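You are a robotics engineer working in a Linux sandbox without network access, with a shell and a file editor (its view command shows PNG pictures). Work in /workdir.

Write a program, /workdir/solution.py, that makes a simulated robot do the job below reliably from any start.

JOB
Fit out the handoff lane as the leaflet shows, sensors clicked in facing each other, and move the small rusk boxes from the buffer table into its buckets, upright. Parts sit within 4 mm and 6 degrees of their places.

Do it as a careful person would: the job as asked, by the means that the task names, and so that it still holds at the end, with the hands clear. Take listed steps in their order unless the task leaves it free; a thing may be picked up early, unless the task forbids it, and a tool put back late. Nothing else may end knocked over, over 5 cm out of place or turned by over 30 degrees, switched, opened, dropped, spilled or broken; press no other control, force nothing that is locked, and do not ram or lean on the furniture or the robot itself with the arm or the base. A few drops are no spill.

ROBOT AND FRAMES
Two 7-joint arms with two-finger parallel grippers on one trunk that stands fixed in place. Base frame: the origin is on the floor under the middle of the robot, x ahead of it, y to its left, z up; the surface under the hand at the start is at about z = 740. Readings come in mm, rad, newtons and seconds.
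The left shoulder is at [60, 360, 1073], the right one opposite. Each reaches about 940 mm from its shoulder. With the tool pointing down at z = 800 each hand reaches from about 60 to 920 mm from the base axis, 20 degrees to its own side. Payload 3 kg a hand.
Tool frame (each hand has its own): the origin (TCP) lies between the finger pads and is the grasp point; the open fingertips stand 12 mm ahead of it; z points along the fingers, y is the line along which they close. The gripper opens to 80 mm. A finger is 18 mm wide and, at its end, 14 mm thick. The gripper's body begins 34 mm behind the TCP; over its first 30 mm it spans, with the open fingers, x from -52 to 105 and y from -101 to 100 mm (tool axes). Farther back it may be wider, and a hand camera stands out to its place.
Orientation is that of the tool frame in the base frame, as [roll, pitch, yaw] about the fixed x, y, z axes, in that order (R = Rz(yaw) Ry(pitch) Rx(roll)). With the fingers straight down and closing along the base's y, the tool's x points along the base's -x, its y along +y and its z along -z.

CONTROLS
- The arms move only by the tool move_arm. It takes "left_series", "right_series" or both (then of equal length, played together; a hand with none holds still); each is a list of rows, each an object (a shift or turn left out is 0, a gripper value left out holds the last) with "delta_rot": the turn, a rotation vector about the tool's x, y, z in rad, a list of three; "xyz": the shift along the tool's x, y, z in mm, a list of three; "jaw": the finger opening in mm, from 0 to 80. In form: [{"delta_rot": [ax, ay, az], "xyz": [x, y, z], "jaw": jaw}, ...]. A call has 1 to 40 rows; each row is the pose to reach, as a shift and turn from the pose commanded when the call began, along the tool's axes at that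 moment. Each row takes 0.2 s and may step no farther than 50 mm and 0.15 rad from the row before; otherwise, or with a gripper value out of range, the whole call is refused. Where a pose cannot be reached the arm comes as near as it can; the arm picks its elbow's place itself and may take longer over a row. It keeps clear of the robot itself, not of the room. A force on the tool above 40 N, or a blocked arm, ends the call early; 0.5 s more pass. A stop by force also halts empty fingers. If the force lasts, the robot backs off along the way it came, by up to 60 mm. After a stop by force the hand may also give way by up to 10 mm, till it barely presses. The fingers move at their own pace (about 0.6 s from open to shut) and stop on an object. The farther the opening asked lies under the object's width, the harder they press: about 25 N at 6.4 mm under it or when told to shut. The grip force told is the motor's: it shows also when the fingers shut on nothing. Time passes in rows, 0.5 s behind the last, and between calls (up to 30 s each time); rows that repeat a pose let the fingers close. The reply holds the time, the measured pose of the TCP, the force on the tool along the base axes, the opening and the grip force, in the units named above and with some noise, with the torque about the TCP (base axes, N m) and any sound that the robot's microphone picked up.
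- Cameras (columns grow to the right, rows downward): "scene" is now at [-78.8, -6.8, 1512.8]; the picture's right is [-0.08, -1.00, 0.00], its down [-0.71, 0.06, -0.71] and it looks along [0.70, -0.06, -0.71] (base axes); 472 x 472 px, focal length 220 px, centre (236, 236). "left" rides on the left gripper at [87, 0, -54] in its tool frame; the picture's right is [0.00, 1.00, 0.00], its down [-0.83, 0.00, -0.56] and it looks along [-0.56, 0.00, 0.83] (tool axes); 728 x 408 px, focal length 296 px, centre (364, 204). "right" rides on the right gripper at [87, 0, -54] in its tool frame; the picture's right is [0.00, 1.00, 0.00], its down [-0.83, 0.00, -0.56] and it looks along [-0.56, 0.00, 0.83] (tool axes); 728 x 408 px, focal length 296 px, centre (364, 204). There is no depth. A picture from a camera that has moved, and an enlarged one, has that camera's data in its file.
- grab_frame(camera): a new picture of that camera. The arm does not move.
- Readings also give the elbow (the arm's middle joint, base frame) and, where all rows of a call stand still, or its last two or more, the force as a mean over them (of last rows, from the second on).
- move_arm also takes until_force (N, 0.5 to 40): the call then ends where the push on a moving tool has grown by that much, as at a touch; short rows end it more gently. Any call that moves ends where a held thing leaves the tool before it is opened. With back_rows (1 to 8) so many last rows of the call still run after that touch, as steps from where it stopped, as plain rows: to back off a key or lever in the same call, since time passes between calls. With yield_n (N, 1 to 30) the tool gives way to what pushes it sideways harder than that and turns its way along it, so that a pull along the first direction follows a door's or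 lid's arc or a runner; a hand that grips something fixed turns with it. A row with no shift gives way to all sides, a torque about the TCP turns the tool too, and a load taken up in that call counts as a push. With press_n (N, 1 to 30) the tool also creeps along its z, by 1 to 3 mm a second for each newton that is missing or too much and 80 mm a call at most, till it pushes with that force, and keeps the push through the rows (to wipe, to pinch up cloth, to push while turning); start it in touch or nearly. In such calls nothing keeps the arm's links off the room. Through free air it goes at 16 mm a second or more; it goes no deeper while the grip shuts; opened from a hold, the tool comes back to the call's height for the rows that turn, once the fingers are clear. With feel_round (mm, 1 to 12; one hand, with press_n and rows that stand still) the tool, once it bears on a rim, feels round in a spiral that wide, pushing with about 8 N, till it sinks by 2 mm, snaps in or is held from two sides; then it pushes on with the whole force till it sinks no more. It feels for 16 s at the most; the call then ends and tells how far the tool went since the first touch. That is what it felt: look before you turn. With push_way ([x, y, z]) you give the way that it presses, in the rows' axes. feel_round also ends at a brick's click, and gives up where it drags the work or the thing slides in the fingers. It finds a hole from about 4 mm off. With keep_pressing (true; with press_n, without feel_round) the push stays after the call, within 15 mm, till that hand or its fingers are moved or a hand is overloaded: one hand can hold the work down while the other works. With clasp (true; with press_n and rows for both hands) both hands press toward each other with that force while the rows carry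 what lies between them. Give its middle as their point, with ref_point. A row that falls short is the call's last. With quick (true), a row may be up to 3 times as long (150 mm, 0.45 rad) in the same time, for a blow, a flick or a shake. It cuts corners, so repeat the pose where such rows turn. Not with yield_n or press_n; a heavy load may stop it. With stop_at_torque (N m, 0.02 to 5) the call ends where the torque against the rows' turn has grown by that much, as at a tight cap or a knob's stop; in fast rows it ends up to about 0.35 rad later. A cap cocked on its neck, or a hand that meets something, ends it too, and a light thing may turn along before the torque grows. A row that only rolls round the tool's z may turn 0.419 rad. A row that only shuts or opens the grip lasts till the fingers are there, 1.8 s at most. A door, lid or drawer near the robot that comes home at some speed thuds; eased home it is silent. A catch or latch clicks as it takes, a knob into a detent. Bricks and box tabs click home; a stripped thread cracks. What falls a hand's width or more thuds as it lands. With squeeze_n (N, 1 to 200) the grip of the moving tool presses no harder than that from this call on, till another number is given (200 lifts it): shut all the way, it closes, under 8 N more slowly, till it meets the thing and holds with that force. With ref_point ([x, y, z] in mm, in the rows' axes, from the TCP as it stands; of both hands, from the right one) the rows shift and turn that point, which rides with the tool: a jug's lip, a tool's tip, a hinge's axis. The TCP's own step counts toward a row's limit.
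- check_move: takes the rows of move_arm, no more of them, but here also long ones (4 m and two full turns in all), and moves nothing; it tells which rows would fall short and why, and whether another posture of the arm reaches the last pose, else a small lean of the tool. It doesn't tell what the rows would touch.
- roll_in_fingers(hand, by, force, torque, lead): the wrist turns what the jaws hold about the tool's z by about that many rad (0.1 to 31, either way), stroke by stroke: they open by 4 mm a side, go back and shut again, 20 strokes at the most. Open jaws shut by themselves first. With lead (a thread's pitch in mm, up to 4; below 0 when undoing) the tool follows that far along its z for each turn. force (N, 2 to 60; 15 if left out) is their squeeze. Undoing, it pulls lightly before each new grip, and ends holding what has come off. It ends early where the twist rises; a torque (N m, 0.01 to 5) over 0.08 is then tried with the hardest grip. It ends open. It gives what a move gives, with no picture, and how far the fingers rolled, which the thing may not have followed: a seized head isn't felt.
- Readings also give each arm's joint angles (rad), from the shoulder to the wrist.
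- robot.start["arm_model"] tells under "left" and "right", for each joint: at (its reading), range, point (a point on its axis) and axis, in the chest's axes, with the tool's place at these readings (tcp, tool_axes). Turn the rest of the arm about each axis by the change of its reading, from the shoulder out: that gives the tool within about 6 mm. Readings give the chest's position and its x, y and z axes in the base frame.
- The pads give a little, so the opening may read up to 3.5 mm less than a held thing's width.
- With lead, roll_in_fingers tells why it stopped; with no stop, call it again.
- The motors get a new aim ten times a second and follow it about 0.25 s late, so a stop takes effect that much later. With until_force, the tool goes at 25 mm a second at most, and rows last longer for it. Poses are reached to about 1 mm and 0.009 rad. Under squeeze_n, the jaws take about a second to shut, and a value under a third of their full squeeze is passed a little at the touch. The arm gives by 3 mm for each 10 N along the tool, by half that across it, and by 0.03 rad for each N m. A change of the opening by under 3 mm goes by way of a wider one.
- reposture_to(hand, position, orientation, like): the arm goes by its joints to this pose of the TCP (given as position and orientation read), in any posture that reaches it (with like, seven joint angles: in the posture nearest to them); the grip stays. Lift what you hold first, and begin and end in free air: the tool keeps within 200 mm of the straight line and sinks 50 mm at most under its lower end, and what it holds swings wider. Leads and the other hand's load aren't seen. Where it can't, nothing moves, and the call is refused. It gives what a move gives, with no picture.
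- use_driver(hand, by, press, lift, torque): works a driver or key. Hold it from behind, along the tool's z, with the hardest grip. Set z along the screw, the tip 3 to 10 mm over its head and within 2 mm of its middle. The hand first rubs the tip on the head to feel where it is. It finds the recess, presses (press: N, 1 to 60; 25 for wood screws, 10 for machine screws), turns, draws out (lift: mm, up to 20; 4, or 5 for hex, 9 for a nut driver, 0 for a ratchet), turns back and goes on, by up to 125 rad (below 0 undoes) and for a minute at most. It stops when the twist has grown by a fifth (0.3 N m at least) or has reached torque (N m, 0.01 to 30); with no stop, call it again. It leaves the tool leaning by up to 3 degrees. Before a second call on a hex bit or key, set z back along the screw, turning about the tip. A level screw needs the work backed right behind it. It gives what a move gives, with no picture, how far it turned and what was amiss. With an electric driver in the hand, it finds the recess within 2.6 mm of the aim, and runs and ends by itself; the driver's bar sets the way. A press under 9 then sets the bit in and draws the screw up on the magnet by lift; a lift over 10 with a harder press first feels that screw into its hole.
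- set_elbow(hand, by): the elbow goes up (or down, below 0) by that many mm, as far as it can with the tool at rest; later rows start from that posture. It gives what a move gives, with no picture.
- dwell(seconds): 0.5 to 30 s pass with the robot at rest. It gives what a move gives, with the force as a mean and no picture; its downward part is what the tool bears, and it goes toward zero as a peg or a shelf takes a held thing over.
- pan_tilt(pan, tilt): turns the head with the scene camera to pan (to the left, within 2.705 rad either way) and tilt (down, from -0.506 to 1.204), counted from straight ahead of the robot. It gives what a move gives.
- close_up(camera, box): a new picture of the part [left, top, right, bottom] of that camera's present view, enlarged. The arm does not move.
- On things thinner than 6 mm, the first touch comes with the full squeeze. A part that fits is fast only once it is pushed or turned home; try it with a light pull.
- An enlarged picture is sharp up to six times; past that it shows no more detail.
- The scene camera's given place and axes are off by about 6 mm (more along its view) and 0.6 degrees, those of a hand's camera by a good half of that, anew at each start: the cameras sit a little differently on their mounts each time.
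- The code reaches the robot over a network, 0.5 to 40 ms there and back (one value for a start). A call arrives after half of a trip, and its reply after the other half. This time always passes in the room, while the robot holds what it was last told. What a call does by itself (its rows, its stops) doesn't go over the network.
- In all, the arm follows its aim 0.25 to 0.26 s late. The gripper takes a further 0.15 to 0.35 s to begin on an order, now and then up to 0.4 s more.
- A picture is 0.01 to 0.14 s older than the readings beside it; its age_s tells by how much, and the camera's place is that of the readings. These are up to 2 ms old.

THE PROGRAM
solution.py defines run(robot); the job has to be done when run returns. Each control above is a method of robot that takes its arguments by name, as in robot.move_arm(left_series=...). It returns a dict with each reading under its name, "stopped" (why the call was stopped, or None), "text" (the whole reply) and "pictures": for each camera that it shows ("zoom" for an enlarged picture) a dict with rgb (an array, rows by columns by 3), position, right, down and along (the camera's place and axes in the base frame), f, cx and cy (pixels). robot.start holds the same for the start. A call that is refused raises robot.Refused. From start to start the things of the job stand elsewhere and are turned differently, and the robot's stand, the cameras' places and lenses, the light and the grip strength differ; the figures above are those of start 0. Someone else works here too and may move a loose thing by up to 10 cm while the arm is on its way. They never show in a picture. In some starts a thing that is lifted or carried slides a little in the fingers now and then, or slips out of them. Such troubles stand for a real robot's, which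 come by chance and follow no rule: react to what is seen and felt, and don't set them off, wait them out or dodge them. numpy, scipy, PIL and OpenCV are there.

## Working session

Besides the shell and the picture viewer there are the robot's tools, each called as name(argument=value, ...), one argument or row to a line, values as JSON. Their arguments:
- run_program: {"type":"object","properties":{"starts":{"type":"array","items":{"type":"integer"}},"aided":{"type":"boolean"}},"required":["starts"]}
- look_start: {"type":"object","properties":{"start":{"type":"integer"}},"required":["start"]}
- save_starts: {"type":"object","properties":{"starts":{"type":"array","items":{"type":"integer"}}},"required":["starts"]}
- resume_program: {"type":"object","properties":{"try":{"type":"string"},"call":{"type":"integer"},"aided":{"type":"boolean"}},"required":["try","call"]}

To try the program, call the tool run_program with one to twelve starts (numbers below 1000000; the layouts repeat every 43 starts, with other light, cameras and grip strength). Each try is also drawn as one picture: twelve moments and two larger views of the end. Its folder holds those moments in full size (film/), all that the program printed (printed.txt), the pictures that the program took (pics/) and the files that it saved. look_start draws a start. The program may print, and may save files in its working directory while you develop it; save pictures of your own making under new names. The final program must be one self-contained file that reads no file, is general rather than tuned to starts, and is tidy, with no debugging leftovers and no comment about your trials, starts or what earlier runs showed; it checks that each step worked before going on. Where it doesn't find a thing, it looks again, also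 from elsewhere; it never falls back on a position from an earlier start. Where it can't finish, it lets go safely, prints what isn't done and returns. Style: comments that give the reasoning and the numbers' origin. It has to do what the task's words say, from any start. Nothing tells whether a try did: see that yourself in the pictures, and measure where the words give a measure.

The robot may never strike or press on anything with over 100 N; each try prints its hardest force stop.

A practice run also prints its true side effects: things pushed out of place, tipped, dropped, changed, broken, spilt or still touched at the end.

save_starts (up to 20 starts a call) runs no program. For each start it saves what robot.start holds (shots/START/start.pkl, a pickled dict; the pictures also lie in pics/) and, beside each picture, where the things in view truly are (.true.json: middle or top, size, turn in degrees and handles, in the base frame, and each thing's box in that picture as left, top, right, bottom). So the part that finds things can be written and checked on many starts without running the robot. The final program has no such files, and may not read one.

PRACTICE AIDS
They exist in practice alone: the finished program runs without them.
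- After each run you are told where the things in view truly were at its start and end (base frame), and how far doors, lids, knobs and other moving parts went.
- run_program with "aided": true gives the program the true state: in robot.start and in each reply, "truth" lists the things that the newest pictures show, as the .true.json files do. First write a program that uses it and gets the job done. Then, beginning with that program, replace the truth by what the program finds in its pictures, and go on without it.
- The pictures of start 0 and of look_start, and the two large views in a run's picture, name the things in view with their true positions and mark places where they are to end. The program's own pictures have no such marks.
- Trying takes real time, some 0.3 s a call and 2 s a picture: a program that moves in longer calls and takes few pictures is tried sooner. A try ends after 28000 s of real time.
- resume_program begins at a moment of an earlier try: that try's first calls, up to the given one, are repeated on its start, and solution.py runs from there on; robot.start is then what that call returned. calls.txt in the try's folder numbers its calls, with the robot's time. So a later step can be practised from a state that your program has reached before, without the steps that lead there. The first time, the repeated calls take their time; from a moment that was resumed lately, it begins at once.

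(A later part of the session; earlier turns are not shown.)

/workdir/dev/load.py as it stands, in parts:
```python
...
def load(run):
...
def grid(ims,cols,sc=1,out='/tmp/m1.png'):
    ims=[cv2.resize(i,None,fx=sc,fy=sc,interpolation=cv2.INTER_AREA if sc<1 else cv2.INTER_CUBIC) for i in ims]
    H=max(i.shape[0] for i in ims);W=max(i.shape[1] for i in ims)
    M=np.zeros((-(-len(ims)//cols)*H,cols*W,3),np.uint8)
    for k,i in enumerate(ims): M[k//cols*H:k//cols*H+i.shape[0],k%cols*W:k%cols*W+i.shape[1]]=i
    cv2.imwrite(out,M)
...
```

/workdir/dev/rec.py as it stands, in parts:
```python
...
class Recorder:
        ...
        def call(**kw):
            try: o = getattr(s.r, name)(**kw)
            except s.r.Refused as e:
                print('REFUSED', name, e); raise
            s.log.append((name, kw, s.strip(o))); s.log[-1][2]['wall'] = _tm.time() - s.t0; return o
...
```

```bash
cd /workdir && cat runs/016_start8/printed.txt | cut -c1-240 | awk 'NR<8 || /rail/ || /eye/ || /Setback/ || /until|press/' | sed -n 1,110p
```

```text
     [57] fit      eye ev 0.82 [-0.06 -0.36  0.10] [  0.42   0.05 -35.84]
     [57] fit      eye ev 0.00 [-0.09 -0.35  0.08] [  0.27   0.27 -27.26]
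     [59] fit      reflector ev 0.74 [ 0.46 -0.58  0.27] [-0.21 -0.13  0.34]
     [59] fit      reflector ev 0.00 [ 0.45 -0.58  0.27] [-0.21 -0.13  0.34]
[66] prepared; lane [664.91  -0.05] lost []
[66] == bucket 1 left bucket from [-220.00 -211.00  740.00] to [ 117.00    0.00  780.00] cost 4.7 w 4 lean 15 [  0.00 -63.00  30.00]
     [68] fit      bucket ev 0.79 [ 0.22 -0.95 -0.20] [-1.00  0.85 -0.61]
     [68] fit      rail ev 0.90 [ 0.69 -0.79 -0.23] [-0.15 -0.97 -3.57]
     [70] {'until_force': 5.0} err [ 0.60  0.60 -0.39] F [ 0.90  0.00  1.20] jaw 27.9  
     [72] {'until_force': 15.0} err [ 0.00 -0.60 -0.90] F [-0.40 -0.30 -2.00] jaw 3.4  z 758.6
     [79] {'until_force': 10.0} err [ 0.80  0.30  1.06] F [ 3.00 -1.90  1.60] jaw 3.4  z 780.1
     [81] {'until_force': 15.0} err [-0.40 -1.10 -0.40] F [ 0.00 -0.20  0.70] jaw 13.1  
     [89] {'until_force': 5.0} err [ 0.40 -1.30 -0.23] F [-0.40 -0.10  0.00] jaw 27.6  
     [91] {'until_force': 15.0} err [ 0.70  0.90  0.60] F [ 0.10  0.40 -1.70] jaw 3.5  z 760.7
Setback: the right arm stopped: stopped in row 5 (right hand): the held thing left the tool; the commanded pose is now the measured one
     [101] fit      rail ev 0.60 [ 0.13 -0.72 -0.21] [-0.24 -0.39  0.61]
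     [108] {'until_force': 5.0} err [-0.00 -1.50  0.02] F [ 0.30 -0.60  0.20] jaw 25.2  
     [110] {'until_force': 15.0} err [ 0.10 -0.20 -1.20] F [ 0.00  0.10 -1.30] jaw 3.2  z 758.7
     [120] {'until_force': 10.0} err [ 0.40 -0.30  0.98] F [ 1.30  3.30 -0.40] jaw 3.2  z 780.1
     [122] {'until_force': 15.0} err [-0.00 -0.80 -0.40] F [-1.10 -0.40  0.10] jaw 27.3  
     [130] {'until_force': 5.0} err [ 0.90  1.20  1.06] F [ 0.10  0.20  0.20] jaw 27.4  
     [132] {'until_force': 15.0} err [ 0.50 -0.60 -0.60] F [-0.00 -0.10 -1.50] jaw 3.1  z 759.3
     [140] {'until_force': 10.0} err [ 0.20 -0.10  1.94] F [ 0.40 -0.70  0.00] jaw 3.1  z 781.1
     [142] {'until_force': 15.0} err [ 0.40 -0.30 -1.00] F [ 0.30  0.80 -1.30] jaw 27.1  
     [151] {'until_force': 5.0} err [-0.80  0.00 -0.85] F [-0.80  1.00  0.00] jaw 23.6  
     [153] {'until_force': 15.0} err [ 0.70 -1.10  0.70] F [ 0.10  0.60 -2.00] jaw 3.1  z 760.4
     [160] {'until_force': 10.0} err [ 0.00  0.30  1.21] F [-0.30  0.70  1.40] jaw 3.1  z 780.2
     [162] {'until_force': 15.0} err [-0.60 -0.30 -2.30] F [-0.10 -0.70 -0.10] jaw 27.2  
[165] == left rail right rail from [  66.00 -392.00  739.00] to [   0.00   87.00  814.00] cost 3.8 w 16 lean 0 [-50.00   0.00  20.00]
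     [167] fit      rail ev 0.81 [-0.12  0.76 -0.07] [ 0.12  0.00  0.11]
     [169] {'until_force': 5.0} err [ 0.00  1.90 -0.88] F [-0.20  0.80  0.50] jaw 32.1  
     [171] {'until_force': 15.0} err [ 0.30  1.20  0.70] F [ 0.30 -0.90 -0.90] jaw 15.5  z 759.9
     [174] fit hand rail ev 0.47 [ 0.31 -0.29 -0.47] [-0.81 -0.30 -4.52]
     [174] fit hand rail ev 0.58 [ 0.18 -0.40 -1.31] [-0.45 -3.61 -1.87]
     [178] {'until_force': 10.0} err [-0.40  0.20  1.64] F [ 3.40 -0.70 -0.50] jaw 15.5  z 815.0
     [180] {'until_force': 15.0} err [-0.50 -0.30 -0.60] F [ 0.70 -0.20  0.80] jaw 31.2  
     [183] fit      rail ev 0.74 [ 0.03  0.34  0.33] [-0.27  2.08  0.29]
[183] == right rail right rail from [-202.00 -376.00  740.00] to [  0.00 -87.00 814.00] cost 4.6 w 16 lean 22 [  0.00   0.00  20.00]
     [185] fit      rail ev 0.81 [-1.03  0.52  0.09] [-0.07  0.49  3.82]
     [187] {'until_force': 5.0} err [-1.20 -0.30  0.50] F [ 0.10 -0.10  0.10] jaw 27.8  
     [189] {'until_force': 15.0} err [ 0.10 -0.30 -0.80] F [ 0.40  0.60 -0.40] jaw 15.7  z 759.1
     [192] fit hand rail ev 0.12 [-1.43  0.29 -1.03] [ -3.95 -21.32  -7.98]
     [192] fit hand rail ev 0.10 [-1.78  0.20 -0.67] [ -1.51 -23.61  -2.86]
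Setback: the rail is not in the fingers as it was
     [195] {'until_force': 5.0} err [ 1.30 -0.20 14.95] F [ 0.70 -0.20 -0.90] jaw 15.6 ['stopped in row 28 (right hand): touch'] z 740.0
     [197] {'until_force': 15.0} err [ 0.60 -0.60  0.70] F [ 0.40  1.00 -0.70] jaw 27.6  
[199] ?? search -289 70 ['rail']
    [206] ?? rail (array([-289.76,   70.21,  749.88]), array([-0.09, -0.10, 44.81]))
[206] == right rail right rail from [-290.00   70.00  740.00] to [  0.00 -87.00 814.00] cost 3.7 w 16 lean 0 [ 20.00   0.00  20.00]
     [208] fit      rail ev 0.70 [-0.22 -0.51 -0.12] [ 0.33 -0.32  0.27]
     [210] {'until_force': 5.0} err [-0.20 -1.40 -0.74] F [ 0.10 -0.00 -0.20] jaw 32.6  
     [212] {'until_force': 15.0} err [ 0.20 -0.10  0.10] F [-0.10 -0.60 -1.10] jaw 15.7  z 759.8
     [215] fit hand rail ev 0.71 [ 1.20 -0.02 -0.30] [-0.00  0.01 -2.58]
     [215] fit hand rail ev 0.70 [ 0.04 -0.07 -0.12] [ 0.05  4.19 -2.04]
     [218] {'until_force': 10.0} err [-0.30 -0.10  1.29] F [-3.90  0.10  1.00] jaw 15.7  z 814.3
     [220] {'until_force': 15.0} err [ 0.10  0.10 -0.70] F [-0.10 -0.10  0.60] jaw 39.6  
     [223] fit      rail ev 0.76 [ 0.93 -0.52 -0.05] [ 0.50  0.15 -1.38]
[223] == eye right eye from [ -16.00 -368.00  740.00] to [-117.00  122.00  807.00] cost 1.3 w 30 lean 15 [  0.00   0.00  43.00]
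     [225] fit      eye ev 0.73 [ 0.43  0.35 -0.24] [ 0.52 -0.02 -9.29]
     [227] {'until_force': 5.0} err [-0.40 -1.80  1.03] F [-0.00 -0.20 -0.20] jaw 54.4  
     [229] {'until_force': 15.0} err [-1.00  0.40 -1.40] F [ 0.20 -0.20 -0.60] jaw 29.4  z 758.4
Setback: the right arm stopped: stopped in row 1 (right hand): the held thing left the tool; the commanded pose is now the measured one
[232] ?? search -118 122 ['eye']
     [238] fit      rail ev 0.71 [ 0.37  0.26  0.21] [-0.26  0.04  1.33]
    [238] ?? eye LOST
Setback: no eye to be found
[238] ?? search -118 122 ['eye']
     [244] fit      rail ev 0.67 [ 0.37  0.23  0.02] [-0.15  0.07  1.83]
    [244] ?? eye LOST
Setback: no eye to be found
[244] ?? search -118 122 ['eye']
     [250] fit      rail ev 0.69 [ 0.39  0.40  0.26] [-0.24  0.22  0.42]
    [250] ?? eye LOST
Setback: no eye to be found
[250] ?? search -118 122 ['eye']
     [256] fit      rail ev 0.70 [ 0.45  0.22  0.08] [-0.21  0.34  0.23]
    [256] ?? eye LOST
Setback: no eye to be found
[256] ?? search -118 122 ['eye']
     [262] fit      rail ev 0.68 [ 0.37  0.09  0.20] [-0.34  0.15  0.68]
    [262] ?? eye LOST
Not done: eye, reflector, right box of row 1, left box of row 1, middle box of row 1, right box of row 2, left box of row 2, middle box of row 2, right box of row 3, left box of row 3, middle box of row 3, right box of row 4, left box of ro
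```

```bash
cd /workdir && cat > dev/txt.py <<'E'
import pickle,sys
L=pickle.load(open(f'runs/{sys.argv[1]}/log.pkl','rb'))
for i in range(int(sys.argv[2]),int(sys.argv[3])+1):
    n,kw,o=L[i]
    side='left' if 'left_series' in kw else 'right'
    t=[l for l in o.get('text','').split('\n') if not l.startswith(('left','right','chest','head'))]
    print(i,n,{k:(len(v) if isinstance(v,list) else v) for k,v in kw.items()}, o.get(side+'_position'),o.get(side+'_grip_width'),o.get(side+'_grasp_force'),o.get('stopped'),t)
E
python dev/txt.py 016_start1 172 176; python dev/txt.py 016_start8 90 98;  python dev/txt.py 016_start8 188 193; python dev/txt.py 016_start8 228 234; ls runs/016_start8/pics | head -200 | grep png | tr '\n' ' '; sed -n 170,180p runs/016_start1/calls.txt | cut -c1-300
```

```text
172 move_arm {'right_series': 4, 'until_force': 15.0} [574.0, -402.7, 778.3] 15.9 24.2 None ['time: 292.8']
173 move_arm {'right_series': 4} [574.2, -402.5, 836.1] 15.9 23.9 None ['time: 294.1']
174 move_arm {'right_series': 14} [644.1, 12.4, 867.4] 0.0 18.4 None ['time: 297.5']
175 close_up {'camera': 'right', 'box': 4} None None None None ['1.00 times; it has an f, cx and cy of its own']
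176 move_arm {'right_series': 2} [645.4, 12.4, 894.2] 80.1 0.0 None ['time: 298.6']
90 move_arm {'right_series': 1} [799.3, -245.3, 766.7] 3.6 39.9 None ['time: 175.0']
91 move_arm {'right_series': 4, 'until_force': 15.0} [800.0, -244.4, 787.3] 3.5 40.2 None ['time: 176.3']
92 move_arm {'right_series': 5} [798.6, -245.3, 889.7] 0.1 30.5 stopped in row 5 (right hand): the held thing left the tool; the commanded pose is now the measured one ['time: 178.5', 'stopped in row 5 (right hand): the held thing left the tool; the commanded pose is now the measured one']
93 move_arm {'right_series': 18} [783.7, -243.5, 976.5] 79.8 0.0 None ['time: 182.7']
94 grab_frame {'camera': 'right'} None None None None ['taken']
95 move_arm {'right_series': 12} [807.7, -270.1, 977.5] 79.8 0.1 None ['time: 185.8']
96 grab_frame {'camera': 'right'} None None None None ['taken']
97 move_arm {'right_series': 2} [807.5, -270.2, 981.1] 79.8 0.1 None ['time: 186.9']
98 move_arm {'right_series': 8} [545.6, -270.3, 980.4] 79.8 0.1 None ['time: 189.1']
188 move_arm {'right_series': 1} [461.2, -375.2, 760.2] 15.7 40.6 None ['time: 352.7']
189 move_arm {'right_series': 4, 'until_force': 15.0} [461.3, -375.5, 779.4] 15.7 39.6 None ['time: 354.0']
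190 move_arm {'right_series': 4} [462.5, -374.8, 840.1] 15.7 40.0 None ['time: 355.4']
191 move_arm {'right_series': 12} [662.1, -86.0, 867.7] 15.7 40.1 None ['time: 358.3']
192 close_up {'camera': 'right', 'box': 4} None None None None ['1.03 times; it has an f, cx and cy of its own']
193 move_arm {'right_series': 10} [375.0, 69.2, 870.1] 15.7 39.7 None ['time: 361.4']
228 move_arm {'right_series': 1} [649.9, -368.4, 783.4] 29.4 40.3 None ['time: 435.6']
229 move_arm {'right_series': 4, 'until_force': 15.0} [648.9, -368.0, 802.0] 29.4 40.0 None ['time: 436.9']
230 move_arm {'right_series': 5} [650.8, -366.9, 899.0] 29.4 40.4 None ['time: 438.5']
231 move_arm {'right_series': 14} [546.6, 120.9, 901.2] 0.3 31.1 None ['time: 442.0']
232 move_arm {'right_series': 4} [546.8, 120.8, 901.7] 0.3 30.8 stopped in row 1 (right hand): the held thing left the tool; the commanded pose is now the measured one ['time: 442.8', 'stopped in row 1 (right hand): the held thing left the tool; the commanded pose is now the measured one']
233 move_arm {'right_series': 16} [534.0, 122.4, 981.6] 80.0 0.0 None ['time: 446.6']
234 grab_frame {'camera': 'right'} None None None None ['taken']
000_left.png 000_right.png 000_scene.png 004_left.png 006_left.png 007_zoom.png 008_zoom.png 010_left.png 012_zoom.png 014_left.png 015_zoom.png 018_left.png 019_zoom.png 022_left.png 023_zoom.png 025_left.png 026_zoom.png 030_right.png 033_right.png 034_zoom.png 035_zoom.png 037_right.png 038_zoom.png 041_right.png 042_zoom.png 044_right.png 045_zoom.png 048_right.png 049_zoom.png 051_right.png 052_zoom.png 055_right.png 056_zoom.png 058_right.png 061_right.png 063_right.png 066_right.png 069_zoom.png 071_zoom.png 075_left.png 077_left.png 080_left.png 083_left.png 092_zoom.png 102_left.png 106_right.png 114_right.png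 116_right.png 122_right.png 128_right.png 140_zoom.png 150_right.png 153_right.png 162_zoom.png 172_right.png 176_right.png 185_zoom.png 194_right.png 196_right.png 204_zoom.png 214_right.png 216_right.png 224_zoom.png 235_right.png 237_right.png 239_right.png 242_right.png 249_zoom.png 258_right.png 260_right.png 270_right.png 272_right.png 274_right.png 276_right.png 279_right.png 281_right.png 283_right.png 285_right.png 287_right.png 290_right.png 292_right.png 294_right.png 296_right.png 298_right.png 301_right.png 170 290.4 s move_arm
171 291.5 s move_arm
172 292.8 s move_arm
173 294.1 s move_arm
174 297.5 s move_arm
175 297.5 s close_up
176 298.6 s move_arm
177 300.4 s move_arm
178 300.4 s grab_frame
179 303.6 s move_arm
180 303.6 s grab_frame
```

```bash
cd /workdir && cat > dev/show.py <<'E'
"""show.py run cols scale call... : pictures of those calls (or a-b ranges), turned upright"""
from load import *
run,cols,sc=sys.argv[1],int(sys.argv[2]),float(sys.argv[3])
calls=[]
for a in sys.argv[4:]:
    calls+=list(range(int(a.split('-')[0]),int(a.split('-')[1])+1)) if '-' in a else [int(a)]
log,E=load(run); ims=[]
for e in E:
    if e['call'] in calls:
        im=cv2.imread(e['p']['file'])[::-1,::-1].copy(); cv2.putText(im,str(e['call']),(5,20),0,0.7,(0,255,255),2); ims.append(im)
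grid(ims,cols,sc)
E
python dev/show.py 016_start1 2 1 175-182
```

```text
(no output)
```

View /tmp/m1.png

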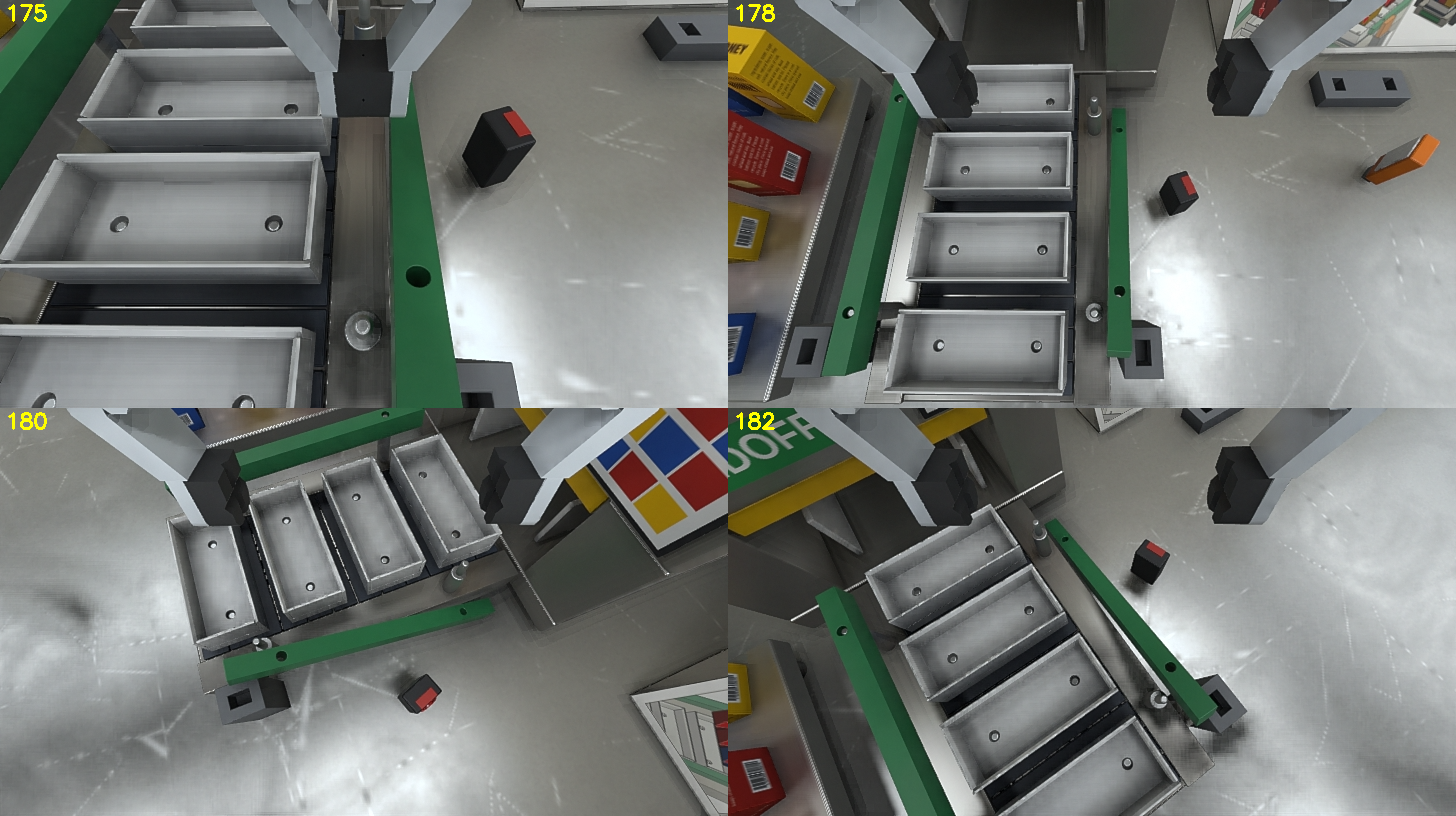

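```bash
cd /workdir && python dev/show.py 016_start8 2 1 94 192 234-238 && cp /tmp/m1.png /tmp/m2.png; python dev/show.py 016_start4 2 1 48-58
```

```text
(no output)
```

View /tmp/m2.png

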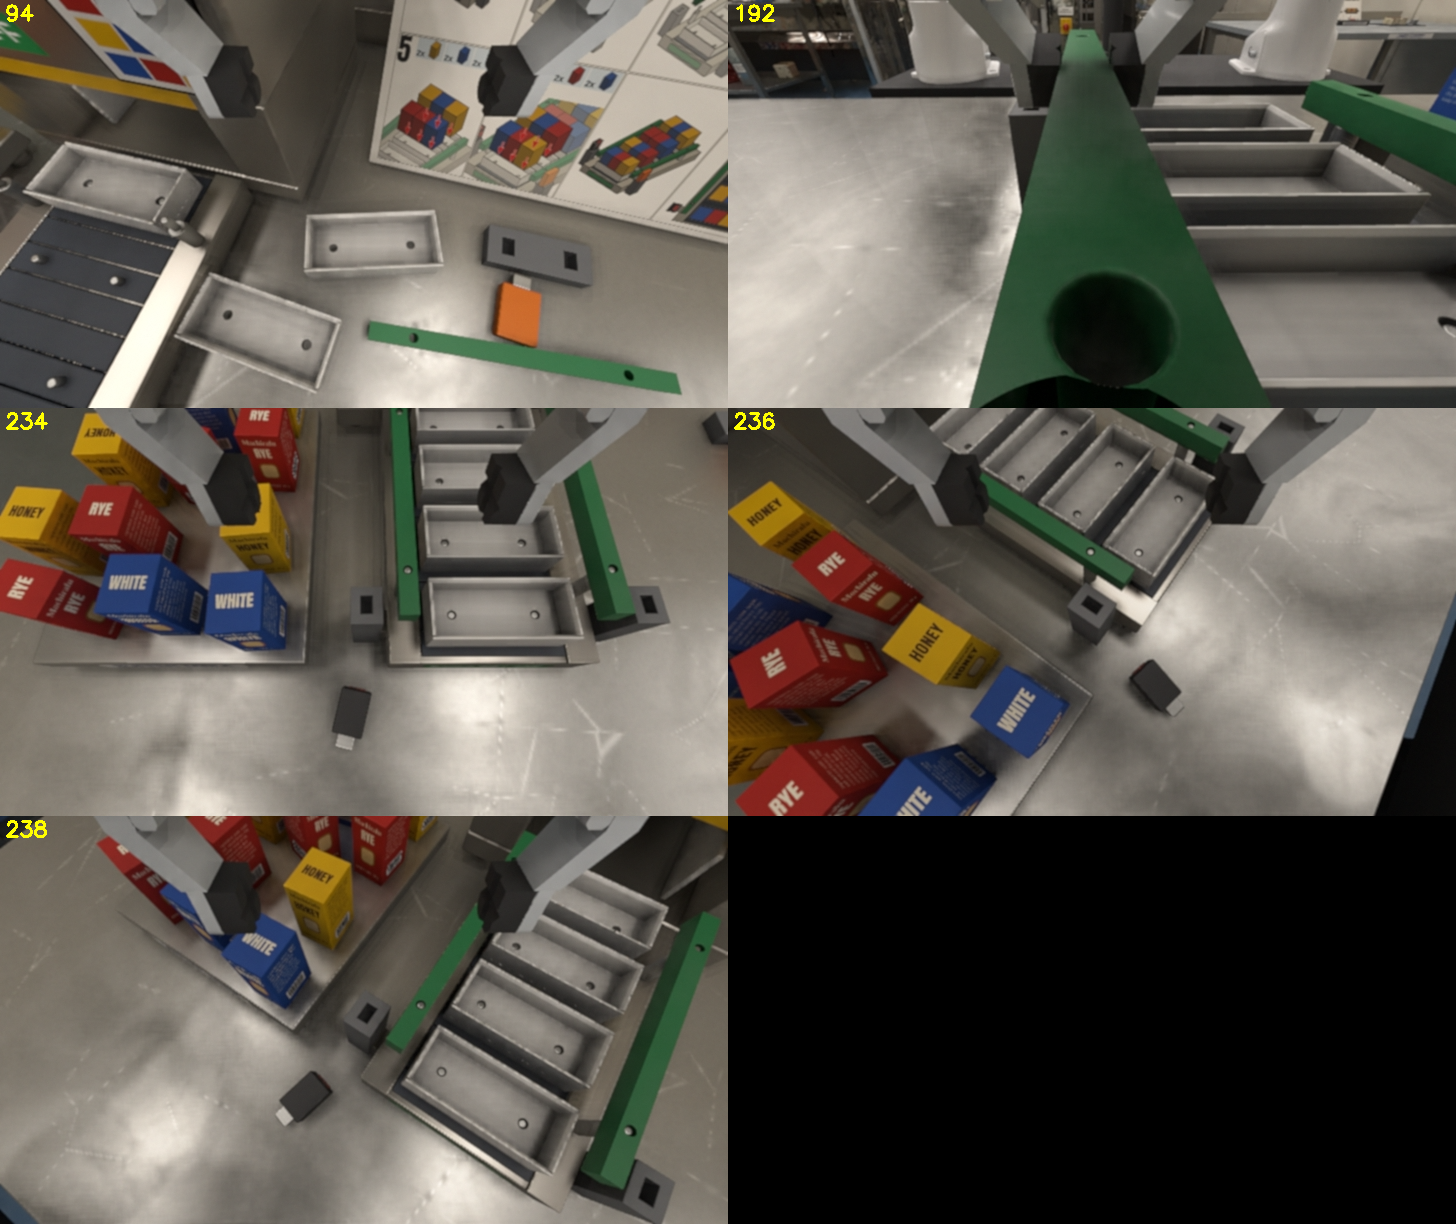

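View /tmp/m1.png

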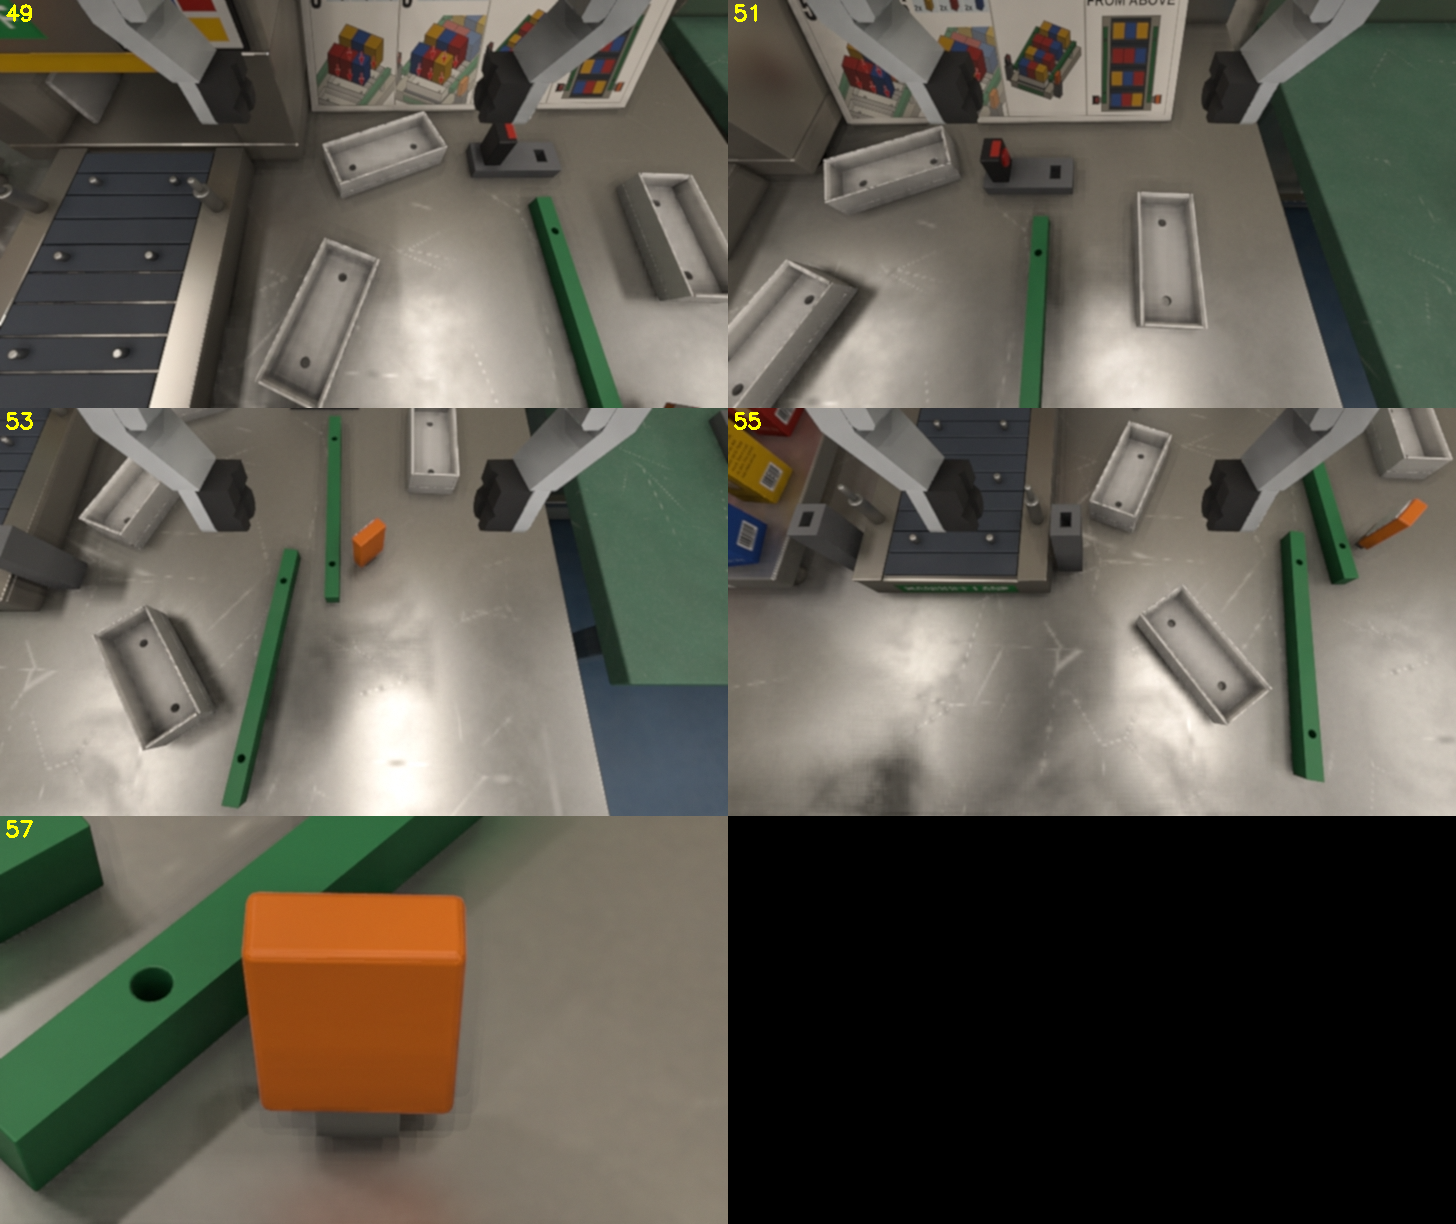

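```bash
cd /workdir && head -20 runs/016_start4/printed.txt | cut -c1-200; grep -n -i "eye\|reflector" runs/016_start0/printed.txt | cut -c1-200; cat dev/off.py
```

```text
     [57] fit      reflector ev 0.71 [-0.14  0.84  0.18] [ -0.31  -0.11 -15.38]
     [57] fit      reflector ev 0.00 [-0.14  0.84  0.18] [ -0.32  -0.11 -15.24]
     [65] fit      bucket ev 0.51 [ 0.00  0.50  0.46] [ 0.07  0.58  2.31]
     [65] fit      bucket ev 0.55 [ 0.05  1.31 -0.22] [-0.28 -0.50 -2.03]
     [65] fit      bucket ev 0.58 [-0.00  0.29  0.43] [ 0.71 -0.74 -1.51]
     [65] fit      bucket ev 0.58 [ 0.09  1.00  0.45] [ 0.52  0.30 -1.10]
     [65] fit      rail ev 0.75 [ 0.90  0.61 -0.06] [ 0.26  0.10 -3.33]
     [65] fit      rail ev 0.76 [ 1.01  0.54 -0.16] [ 0.16  0.17  3.37]
     [65] fit      reflector ev 0.56 [ 0.15 -0.07  0.12] [ 0.17 -0.47 30.28]
     [73] fit      bucket ev 0.58 [-0.30 -0.01 -0.14] [-0.04 -0.26 -2.02]
     [73] fit      bucket ev 0.50 [-1.46 -0.16  1.50] [-0.79  0.78  4.52]
     [73] fit      bucket ev 0.51 [-1.73 -1.22 -0.15] [ 0.69  0.21  1.04]
     [73] fit      bucket ev 0.63 [-1.65 -0.56  0.34] [ 0.30 -0.69  3.72]
     [73] fit      rail ev 0.52 [-1.17  0.54  0.45] [ 0.37  0.98  1.13]
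     [73] fit      rail ev 0.74 [-1.70  0.04  0.76] [-0.02  0.83 -2.76]
     [73] fit      reflector ev 0.70 [-1.16  0.02 -0.43] [  0.25  -0.04 -29.98]
[80] prepared; lane [ 714.97    0.22] lost ['eye']
[80] == bucket 1 right bucket from [ -12.00 -196.00  740.00] to [ 117.00    0.00  780.00] cost 5.0 w 4 lean 15 [  0.00 -63.00  30.00]
     [83] fit      bucket ev 0.74 [ 1.13  2.00 -0.26] [ 1.28 -1.49 -1.29]
     [83] fit      bucket ev 0.70 [ 1.04  0.45 -0.47] [ 0.21 -0.06 -5.93]
1:     [57] fit      eye ev 0.79 [ 0.20  0.07  0.08] [ 0.29  0.02 -6.15]
2:     [57] fit      eye ev 0.00 [ 0.19  0.02 -0.01] [ 0.19  0.13 -4.68]
3:     [59] fit      reflector ev 0.82 [-0.00  0.21  0.31] [ -0.05   0.28 -16.30]
4:     [59] fit      reflector ev 0.65 [-0.03  0.22  0.28] [  0.10   0.54 -13.80]
44:     [128] fit      eye ev 0.61 [ 0.27  0.37  0.08] [-0.07  0.11 -1.24]
52:     [140] fit      eye ev 0.65 [-0.70 -0.03 -0.17] [ 0.21 -0.32 -2.70]
53:     [140] fit      reflector ev 0.62 [ 0.13 -0.04 -0.01] [  0.09   0.56  17.18]
57:     [142] fit      eye ev 0.62 [ 0.52 -0.17 -0.18] [ 0.42 -0.13  1.55]
90:     [193] fit      eye ev 0.65 [ 0.11  0.42 -0.02] [ 0.12 -0.04 -4.34]
100:[210] == eye left eye from [ -62.00 -148.00  740.00] to [-117.00  122.00  807.00] cost 4.0 w 30 lean 8 [ 10.00   0.00  51.00]
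101:     [213] fit      eye ev 0.82 [-0.56 -0.61 -0.17] [-0.35 -0.33 -4.07]
102:     [213] fit      reflector ev 0.61 [ 0.12  0.09  0.00] [  0.21  -0.54 -15.09]
106:     [221] fit hand eye ev 0.82 [ 0.41 -0.11 -0.30] [-2.24 -6.75 -1.76]
107:     [221] fit hand eye ev 0.79 [ 0.43 -0.12 -0.29] [-1.44 -7.83 -1.39]
113:     [230] fit      eye ev 0.86 [ 0.02 -0.22 -0.14] [ 1.09 -1.93 -1.12]
114:[230] == reflector right reflector from [  74.00 -186.00  741.00] to [-117.00 -122.00  807.00] cost 2.7 w 15 lean 0 [  0.00   8.00  53.00]
115:     [233] fit      reflector ev 0.67 [ 0.09 -0.42  0.12] [ 0.10  0.06 -2.49]
119:     [240] fit hand reflector ev 0.74 [ 0.95  0.98 -0.44] [  5.39 -28.61  -1.66]
120:     [240] fit hand reflector ev 0.65 [ 4.20  0.89 -4.07] [  1.77 -33.89  -1.36]
126:     [250] fit      reflector ev 0.57 [-0.30 -0.13  0.36] [ 0.97 -0.33  0.35]
282:     [448] fit      eye ev 0.67 [-0.01  0.05  0.06] [ 0.17  0.17 -4.68]
315:     [492] fit      eye ev 0.71 [-0.33  0.67  0.14] [ 0.59 -0.71 -8.65]
316:     [492] fit      reflector ev 0.65 [-0.45 -0.09  0.22] [ 0.36 -0.16 11.14]
import sys; sys.path.insert(0,'/workdir/dev')
from load import *
class Fake:
    def __init__(s,st): s.start=pickle.load(open(f'/workdir/shots/{st}/start.pkl','rb'))
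KINDS={k.name:k for k in [BUCKET,RAIL,EYE,REFLECTOR,*BOXES.values()]}
PAT=[[BOXES[{'y':'yellow','r':'red','b':'blue'}[c]] for c in r] for r in 'yby rrb ybr bry'.split()]
def cell_of(run):
    m=pickle.load(open(glob.glob(f'/workdir/runs/{run}/map.pkl')[0],'rb')); st=int(run.split('start')[1])
    c=Cell(Fake(st if st<12 else 0))
    for a,l,mo in zip(c.arms,m['lanes'],m['mounts']): a.lane,a.mount=l,mo
    c.stand=Solids(*m['stand'])
    for n,p,lost in m['parts']:
        q=Part(KINDS[n]); q.pose,q.lost=p,lost; c.parts.append(q)
    return c
def simulate(c,verbose=True):
    out=[]
    for place in places_for(PAT,(EYE,REFLECTOR)):
        for k in range(5):
            t0=time.time()
            try: m=plan(c,place)
            except Trouble as e: print('  !!',place.name,e); break
            g=m.part.kind.grips[m.grip]; a,b=m.part.pose@g,m.goal@g; w=m.part.kind.widths[m.grip]
            gp=[hand(w+OPENING).gaps_at(t,c.known(m.part)) for t in (a,b)]
            direct=norm(m.goal[:2,3]-place.pose[:2,3])<1
            if verbose or not direct or m.cost>7: print('  %-20s %s %-10s cost %.1f w %2.0f at'%(place.name,m.arm.side[0],'' if direct else 'STAGE '+m.part.kind.name,m.cost,w),g[:3,3].round(),'lean %.0f head %.0f>%.0f gaps %.1f %.1f fall %.0f  %.1fs'%(np.degrees(lean_of(a)),np.degrees(m.arm.coordinates(a)[3]),np.degrees(m.arm.coordinates(b)[3]),*gp,0,time.time()-t0))
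            m.part.pose=m.goal
            if direct: m.part.pose=place.pose; m.part.place=place; break
if __name__=='__main__':
    for r in sys.argv[2:]:
        c=cell_of(r); print(r,c.left.lane[:2,3].round()); simulate(c,int(sys.argv[1]))
def views_of(run,c,lo=0,hi=10**6,wide=True):
    log,E=load(run)
    out=[]
    for e in E:
        if e['side'] in('left','right') and lo<=e['call']<=hi and (not wide or e['p']['f']<400):
            a=c.arms[e['side']=='right']; v=mkview(e,a.lane,a.mount); v.call=e['call']; v.file=e['p']['file']; out.append(v)
    return out
def show(kind,at,V,n=6,k=4,half=50,others=NOTHING):
    ims=[]
    for v in V:
        u=v.pixels(apply(at,kind.middle)[None])[0]
        if v.inside(u,10):
            pts=apply(at,kind.edges[:,0]); pts=pts[v.shows(pts,kind.solids.moved(at)+others)]
            im=cv2.copyMakeBorder(draw(v,pts,k=k,r=1),*[half*k]*4,0); a,b=(u*k).astype(int); ims.append(im[b:b+2*half*k,a:a+2*half*k])
    return ims[:n]
```

```bash
cd /workdir && grep -n "Setback\|search\|press_n" runs/016_start0/printed.txt | cut -c1-260; grep -n "==" runs/016_start0/printed.txt | cut -c1-200; python dev/show.py 016_start4 2 1 58-70
```

```text
49:Setback: the right arm stopped: stopped in row 3 (right hand): the held thing left the tool; the commanded pose is now the measured one
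50:[133] ?? search -16 -265 ['bucket']
72:Setback: the fingers did not close on the rail
73:[167] ?? search -42 -388 ['rail']
110:     [224] {'press_n': 10} err [ 0.00  0.00  0.00] F [-2.30  4.10  9.40] jaw 29.8  z 807.7
123:     [244] {'press_n': 10} err [-0.10  0.10  0.00] F [-7.70 -6.90 11.80] jaw 15.0  z 808.4
279:Setback: the left arm stopped: stopped in row 9 (left hand): the held thing left the tool; the commanded pose is now the measured one
280:[442] ?? search -38 161 ['blue box']
6:[66] == bucket 1 right bucket from [-103.00 -510.00  740.00] to [ 117.00    0.00  780.00] cost 4.8 w 4 lean 15 [  0.00 -63.00  30.00]
19:[84] == bucket 2 right bucket from [ 175.00 -253.00  740.00] to [  39.00    0.00  780.00] cost 1.6 w 4 lean 0 [-27.00   0.00  27.00]
31:[106] == bucket 3 left bucket from [-201.00 -180.00  740.00] to [-39.00   0.00 780.00] cost 1.7 w 4 lean 8 [ 27.00   5.00  27.00]
42:[125] == bucket 4 right bucket from [ -16.00 -265.00  740.00] to [-117.00    0.00  780.00] cost 1.9 w 4 lean 15 [27.00 -5.00 27.00]
55:[140] == bucket 4 right bucket from [ -19.00 -264.00  740.00] to [-117.00    0.00  780.00] cost 1.9 w 4 lean 15 [27.00 -5.00 27.00]
67:[160] == left rail right rail from [ -43.00 -387.00  740.00] to [   0.00   87.00  814.00] cost 4.8 w 16 lean 8 [ 35.00   0.00  20.00]
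76:[174] == left rail right rail from [ -20.00 -430.00  740.00] to [   0.00   87.00  814.00] cost 3.5 w 16 lean 0 [-20.00   0.00  20.00]
88:[191] == right rail right rail from [ -46.00 -295.00  740.00] to [  0.00 -87.00 814.00] cost 3.7 w 16 lean 0 [-20.00   0.00  20.00]
100:[210] == eye left eye from [ -62.00 -148.00  740.00] to [-117.00  122.00  807.00] cost 4.0 w 30 lean 8 [ 10.00   0.00  51.00]
114:[230] == reflector right reflector from [  74.00 -186.00  741.00] to [-117.00 -122.00  807.00] cost 2.7 w 15 lean 0 [  0.00   8.00  53.00]
127:[250] == right box of row 1 left yellow box from [ 111.00  228.00  780.00] to [117.00 -42.00 791.00] cost 1.6 w 40 lean 15 [  5.00   0.00  65.00]
140:[268] == left box of row 1 left yellow box from [-56.00 384.00 780.00] to [ 117.00   42.00  791.00] cost 2.5 w 40 lean 0 [ 18.00   0.00  65.00]
157:[286] == middle box of row 1 left blue box from [-127.00  294.00  780.00] to [ 117.00    0.00  791.00] cost 6.5 w 40 lean 8 [ 14.00   0.00  75.00]
171:[302] == right box of row 2 right blue box from [-127.00  221.00  780.00] to [ 39.00 -42.00 791.00] cost 0.3 w 40 lean 0 [  0.00   0.00  65.00]
185:[321] == left box of row 2 left red box from [  42.00  322.00  780.00] to [  39.00   42.00  791.00] cost 0.6 w 40 lean 0 [  0.00   0.00  65.00]
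202:[340] == middle box of row 2 left red box from [-37.00 309.00 780.00] to [  39.00    0.00  791.00] cost 2.9 w 48 lean 0 [  0.00   0.00  75.00]
221:[363] == right box of row 3 left red box from [  42.00  244.00  780.00] to [-39.00 -42.00 791.00] cost 0.2 w 40 lean 0 [  0.00   0.00  65.00]
236:[380] == left box of row 3 left yellow box from [  41.00  392.00  780.00] to [-39.00  42.00 791.00] cost 0.2 w 40 lean 0 [  0.00   0.00  65.00]
249:[397] == middle box of row 3 left blue box from [ 117.00  330.00  780.00] to [-39.00   0.00 791.00] cost 2.6 w 48 lean 0 [  0.00   0.00  75.00]
262:[416] == right box of row 4 left yellow box from [-34.00 233.00 780.00] to [-117.00  -42.00  791.00] cost 0.5 w 40 lean 7 [  0.00   0.00  65.00]
273:[434] == left box of row 4 left blue box from [ 111.00  397.00  780.00] to [-117.00   42.00  791.00] cost 0.4 w 40 lean 0 [  0.00   0.00  65.00]
287:[448] == left box of row 4 left blue box from [  48.00  190.00  800.00] to [-117.00   42.00  791.00] cost 6.4 w 48 lean 45 [  0.00 -17.00  75.00]
298:[466] == middle box of row 4 left red box from [-132.00  396.00  780.00] to [-117.00    0.00  791.00] cost 3.0 w 48 lean 8 [  0.00   0.00  75.00]
```

View /tmp/m1.png

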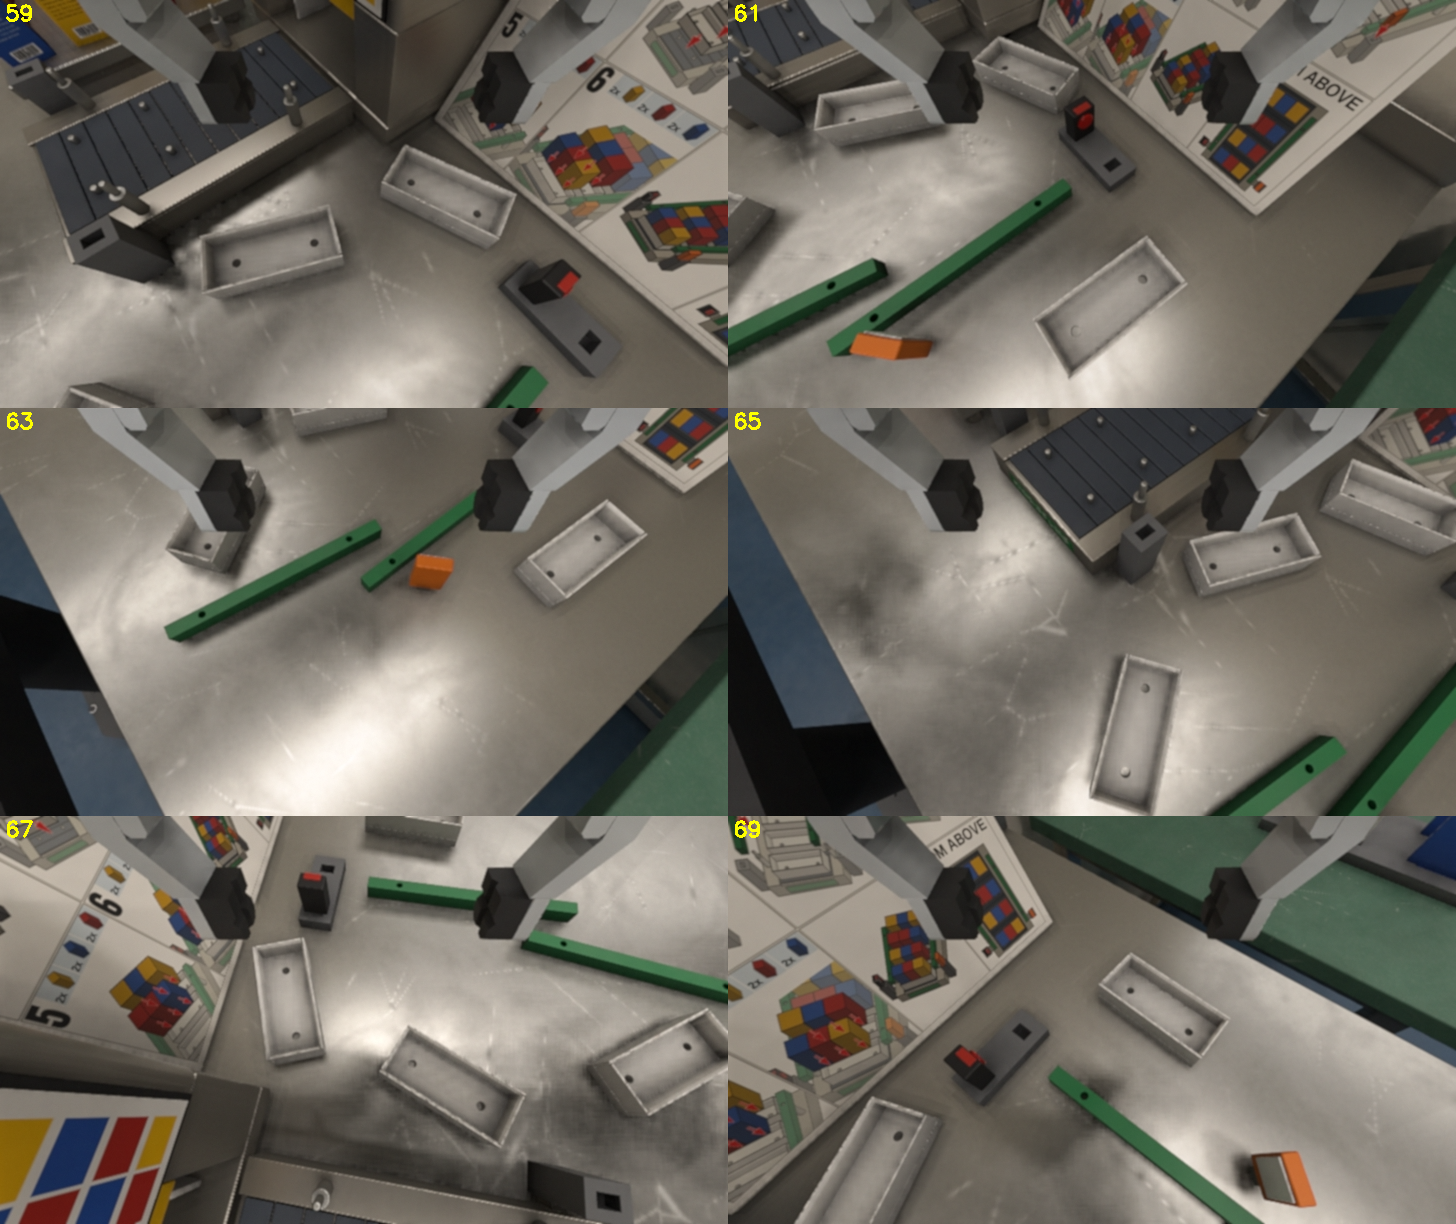

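```bash
cd /workdir && python dev/show.py 016_start0 2 1 443-458 486-492; python -c "
import cv2; print(cv2.__version__); cv2.createLineSegmentDetector()"; python dev/txt.py 016_start0 438 443; python dev/txt.py 016_start0 130 134
```

```text
4.12.0
438 move_arm {'left_series': 8, 'until_force': 5.0} [776.2, 395.9, 844.8] 63.9 0.0 None ['time: 748.6']
439 move_arm {'left_series': 1} [776.2, 395.8, 844.4] 39.1 25.4 None ['time: 750.3']
440 move_arm {'left_series': 4, 'until_force': 15.0} [777.5, 395.8, 864.5] 39.1 24.9 None ['time: 751.6']
441 move_arm {'left_series': 4} [776.8, 395.9, 954.5] 39.1 25.3 None ['time: 753.0']
442 move_arm {'left_series': 12} [626.9, 160.7, 954.0] 0.1 18.2 stopped in row 9 (left hand): the held thing left the tool; the commanded pose is now the measured one ['time: 755.3', 'heard: thud', 'stopped in row 9 (left hand): the held thing left the tool; the commanded pose is now the measured one']
443 move_arm {'left_series': 7} [616.4, 163.0, 981.1] 79.8 0.0 None ['time: 757.3']
130 move_arm {'right_series': 8, 'until_force': 5.0} [625.0, -252.2, 766.6] 27.9 0.0 None ['time: 232.6']
131 move_arm {'right_series': 1} [625.2, -252.0, 766.7] 3.1 25.1 None ['time: 233.8']
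132 move_arm {'right_series': 4, 'until_force': 15.0} [624.7, -252.5, 787.1] 0.0 20.1 None ['time: 235.1']
133 move_arm {'right_series': 5} [625.3, -252.3, 797.6] 0.0 19.7 stopped in row 3 (right hand): the held thing left the tool; the commanded pose is now the measured one ['time: 236.2', 'stopped in row 3 (right hand): the held thing left the tool; the commanded pose is now the measured one']
134 move_arm {'right_series': 5} [625.4, -252.2, 893.0] 79.8 0.0 None ['time: 237.8']
```

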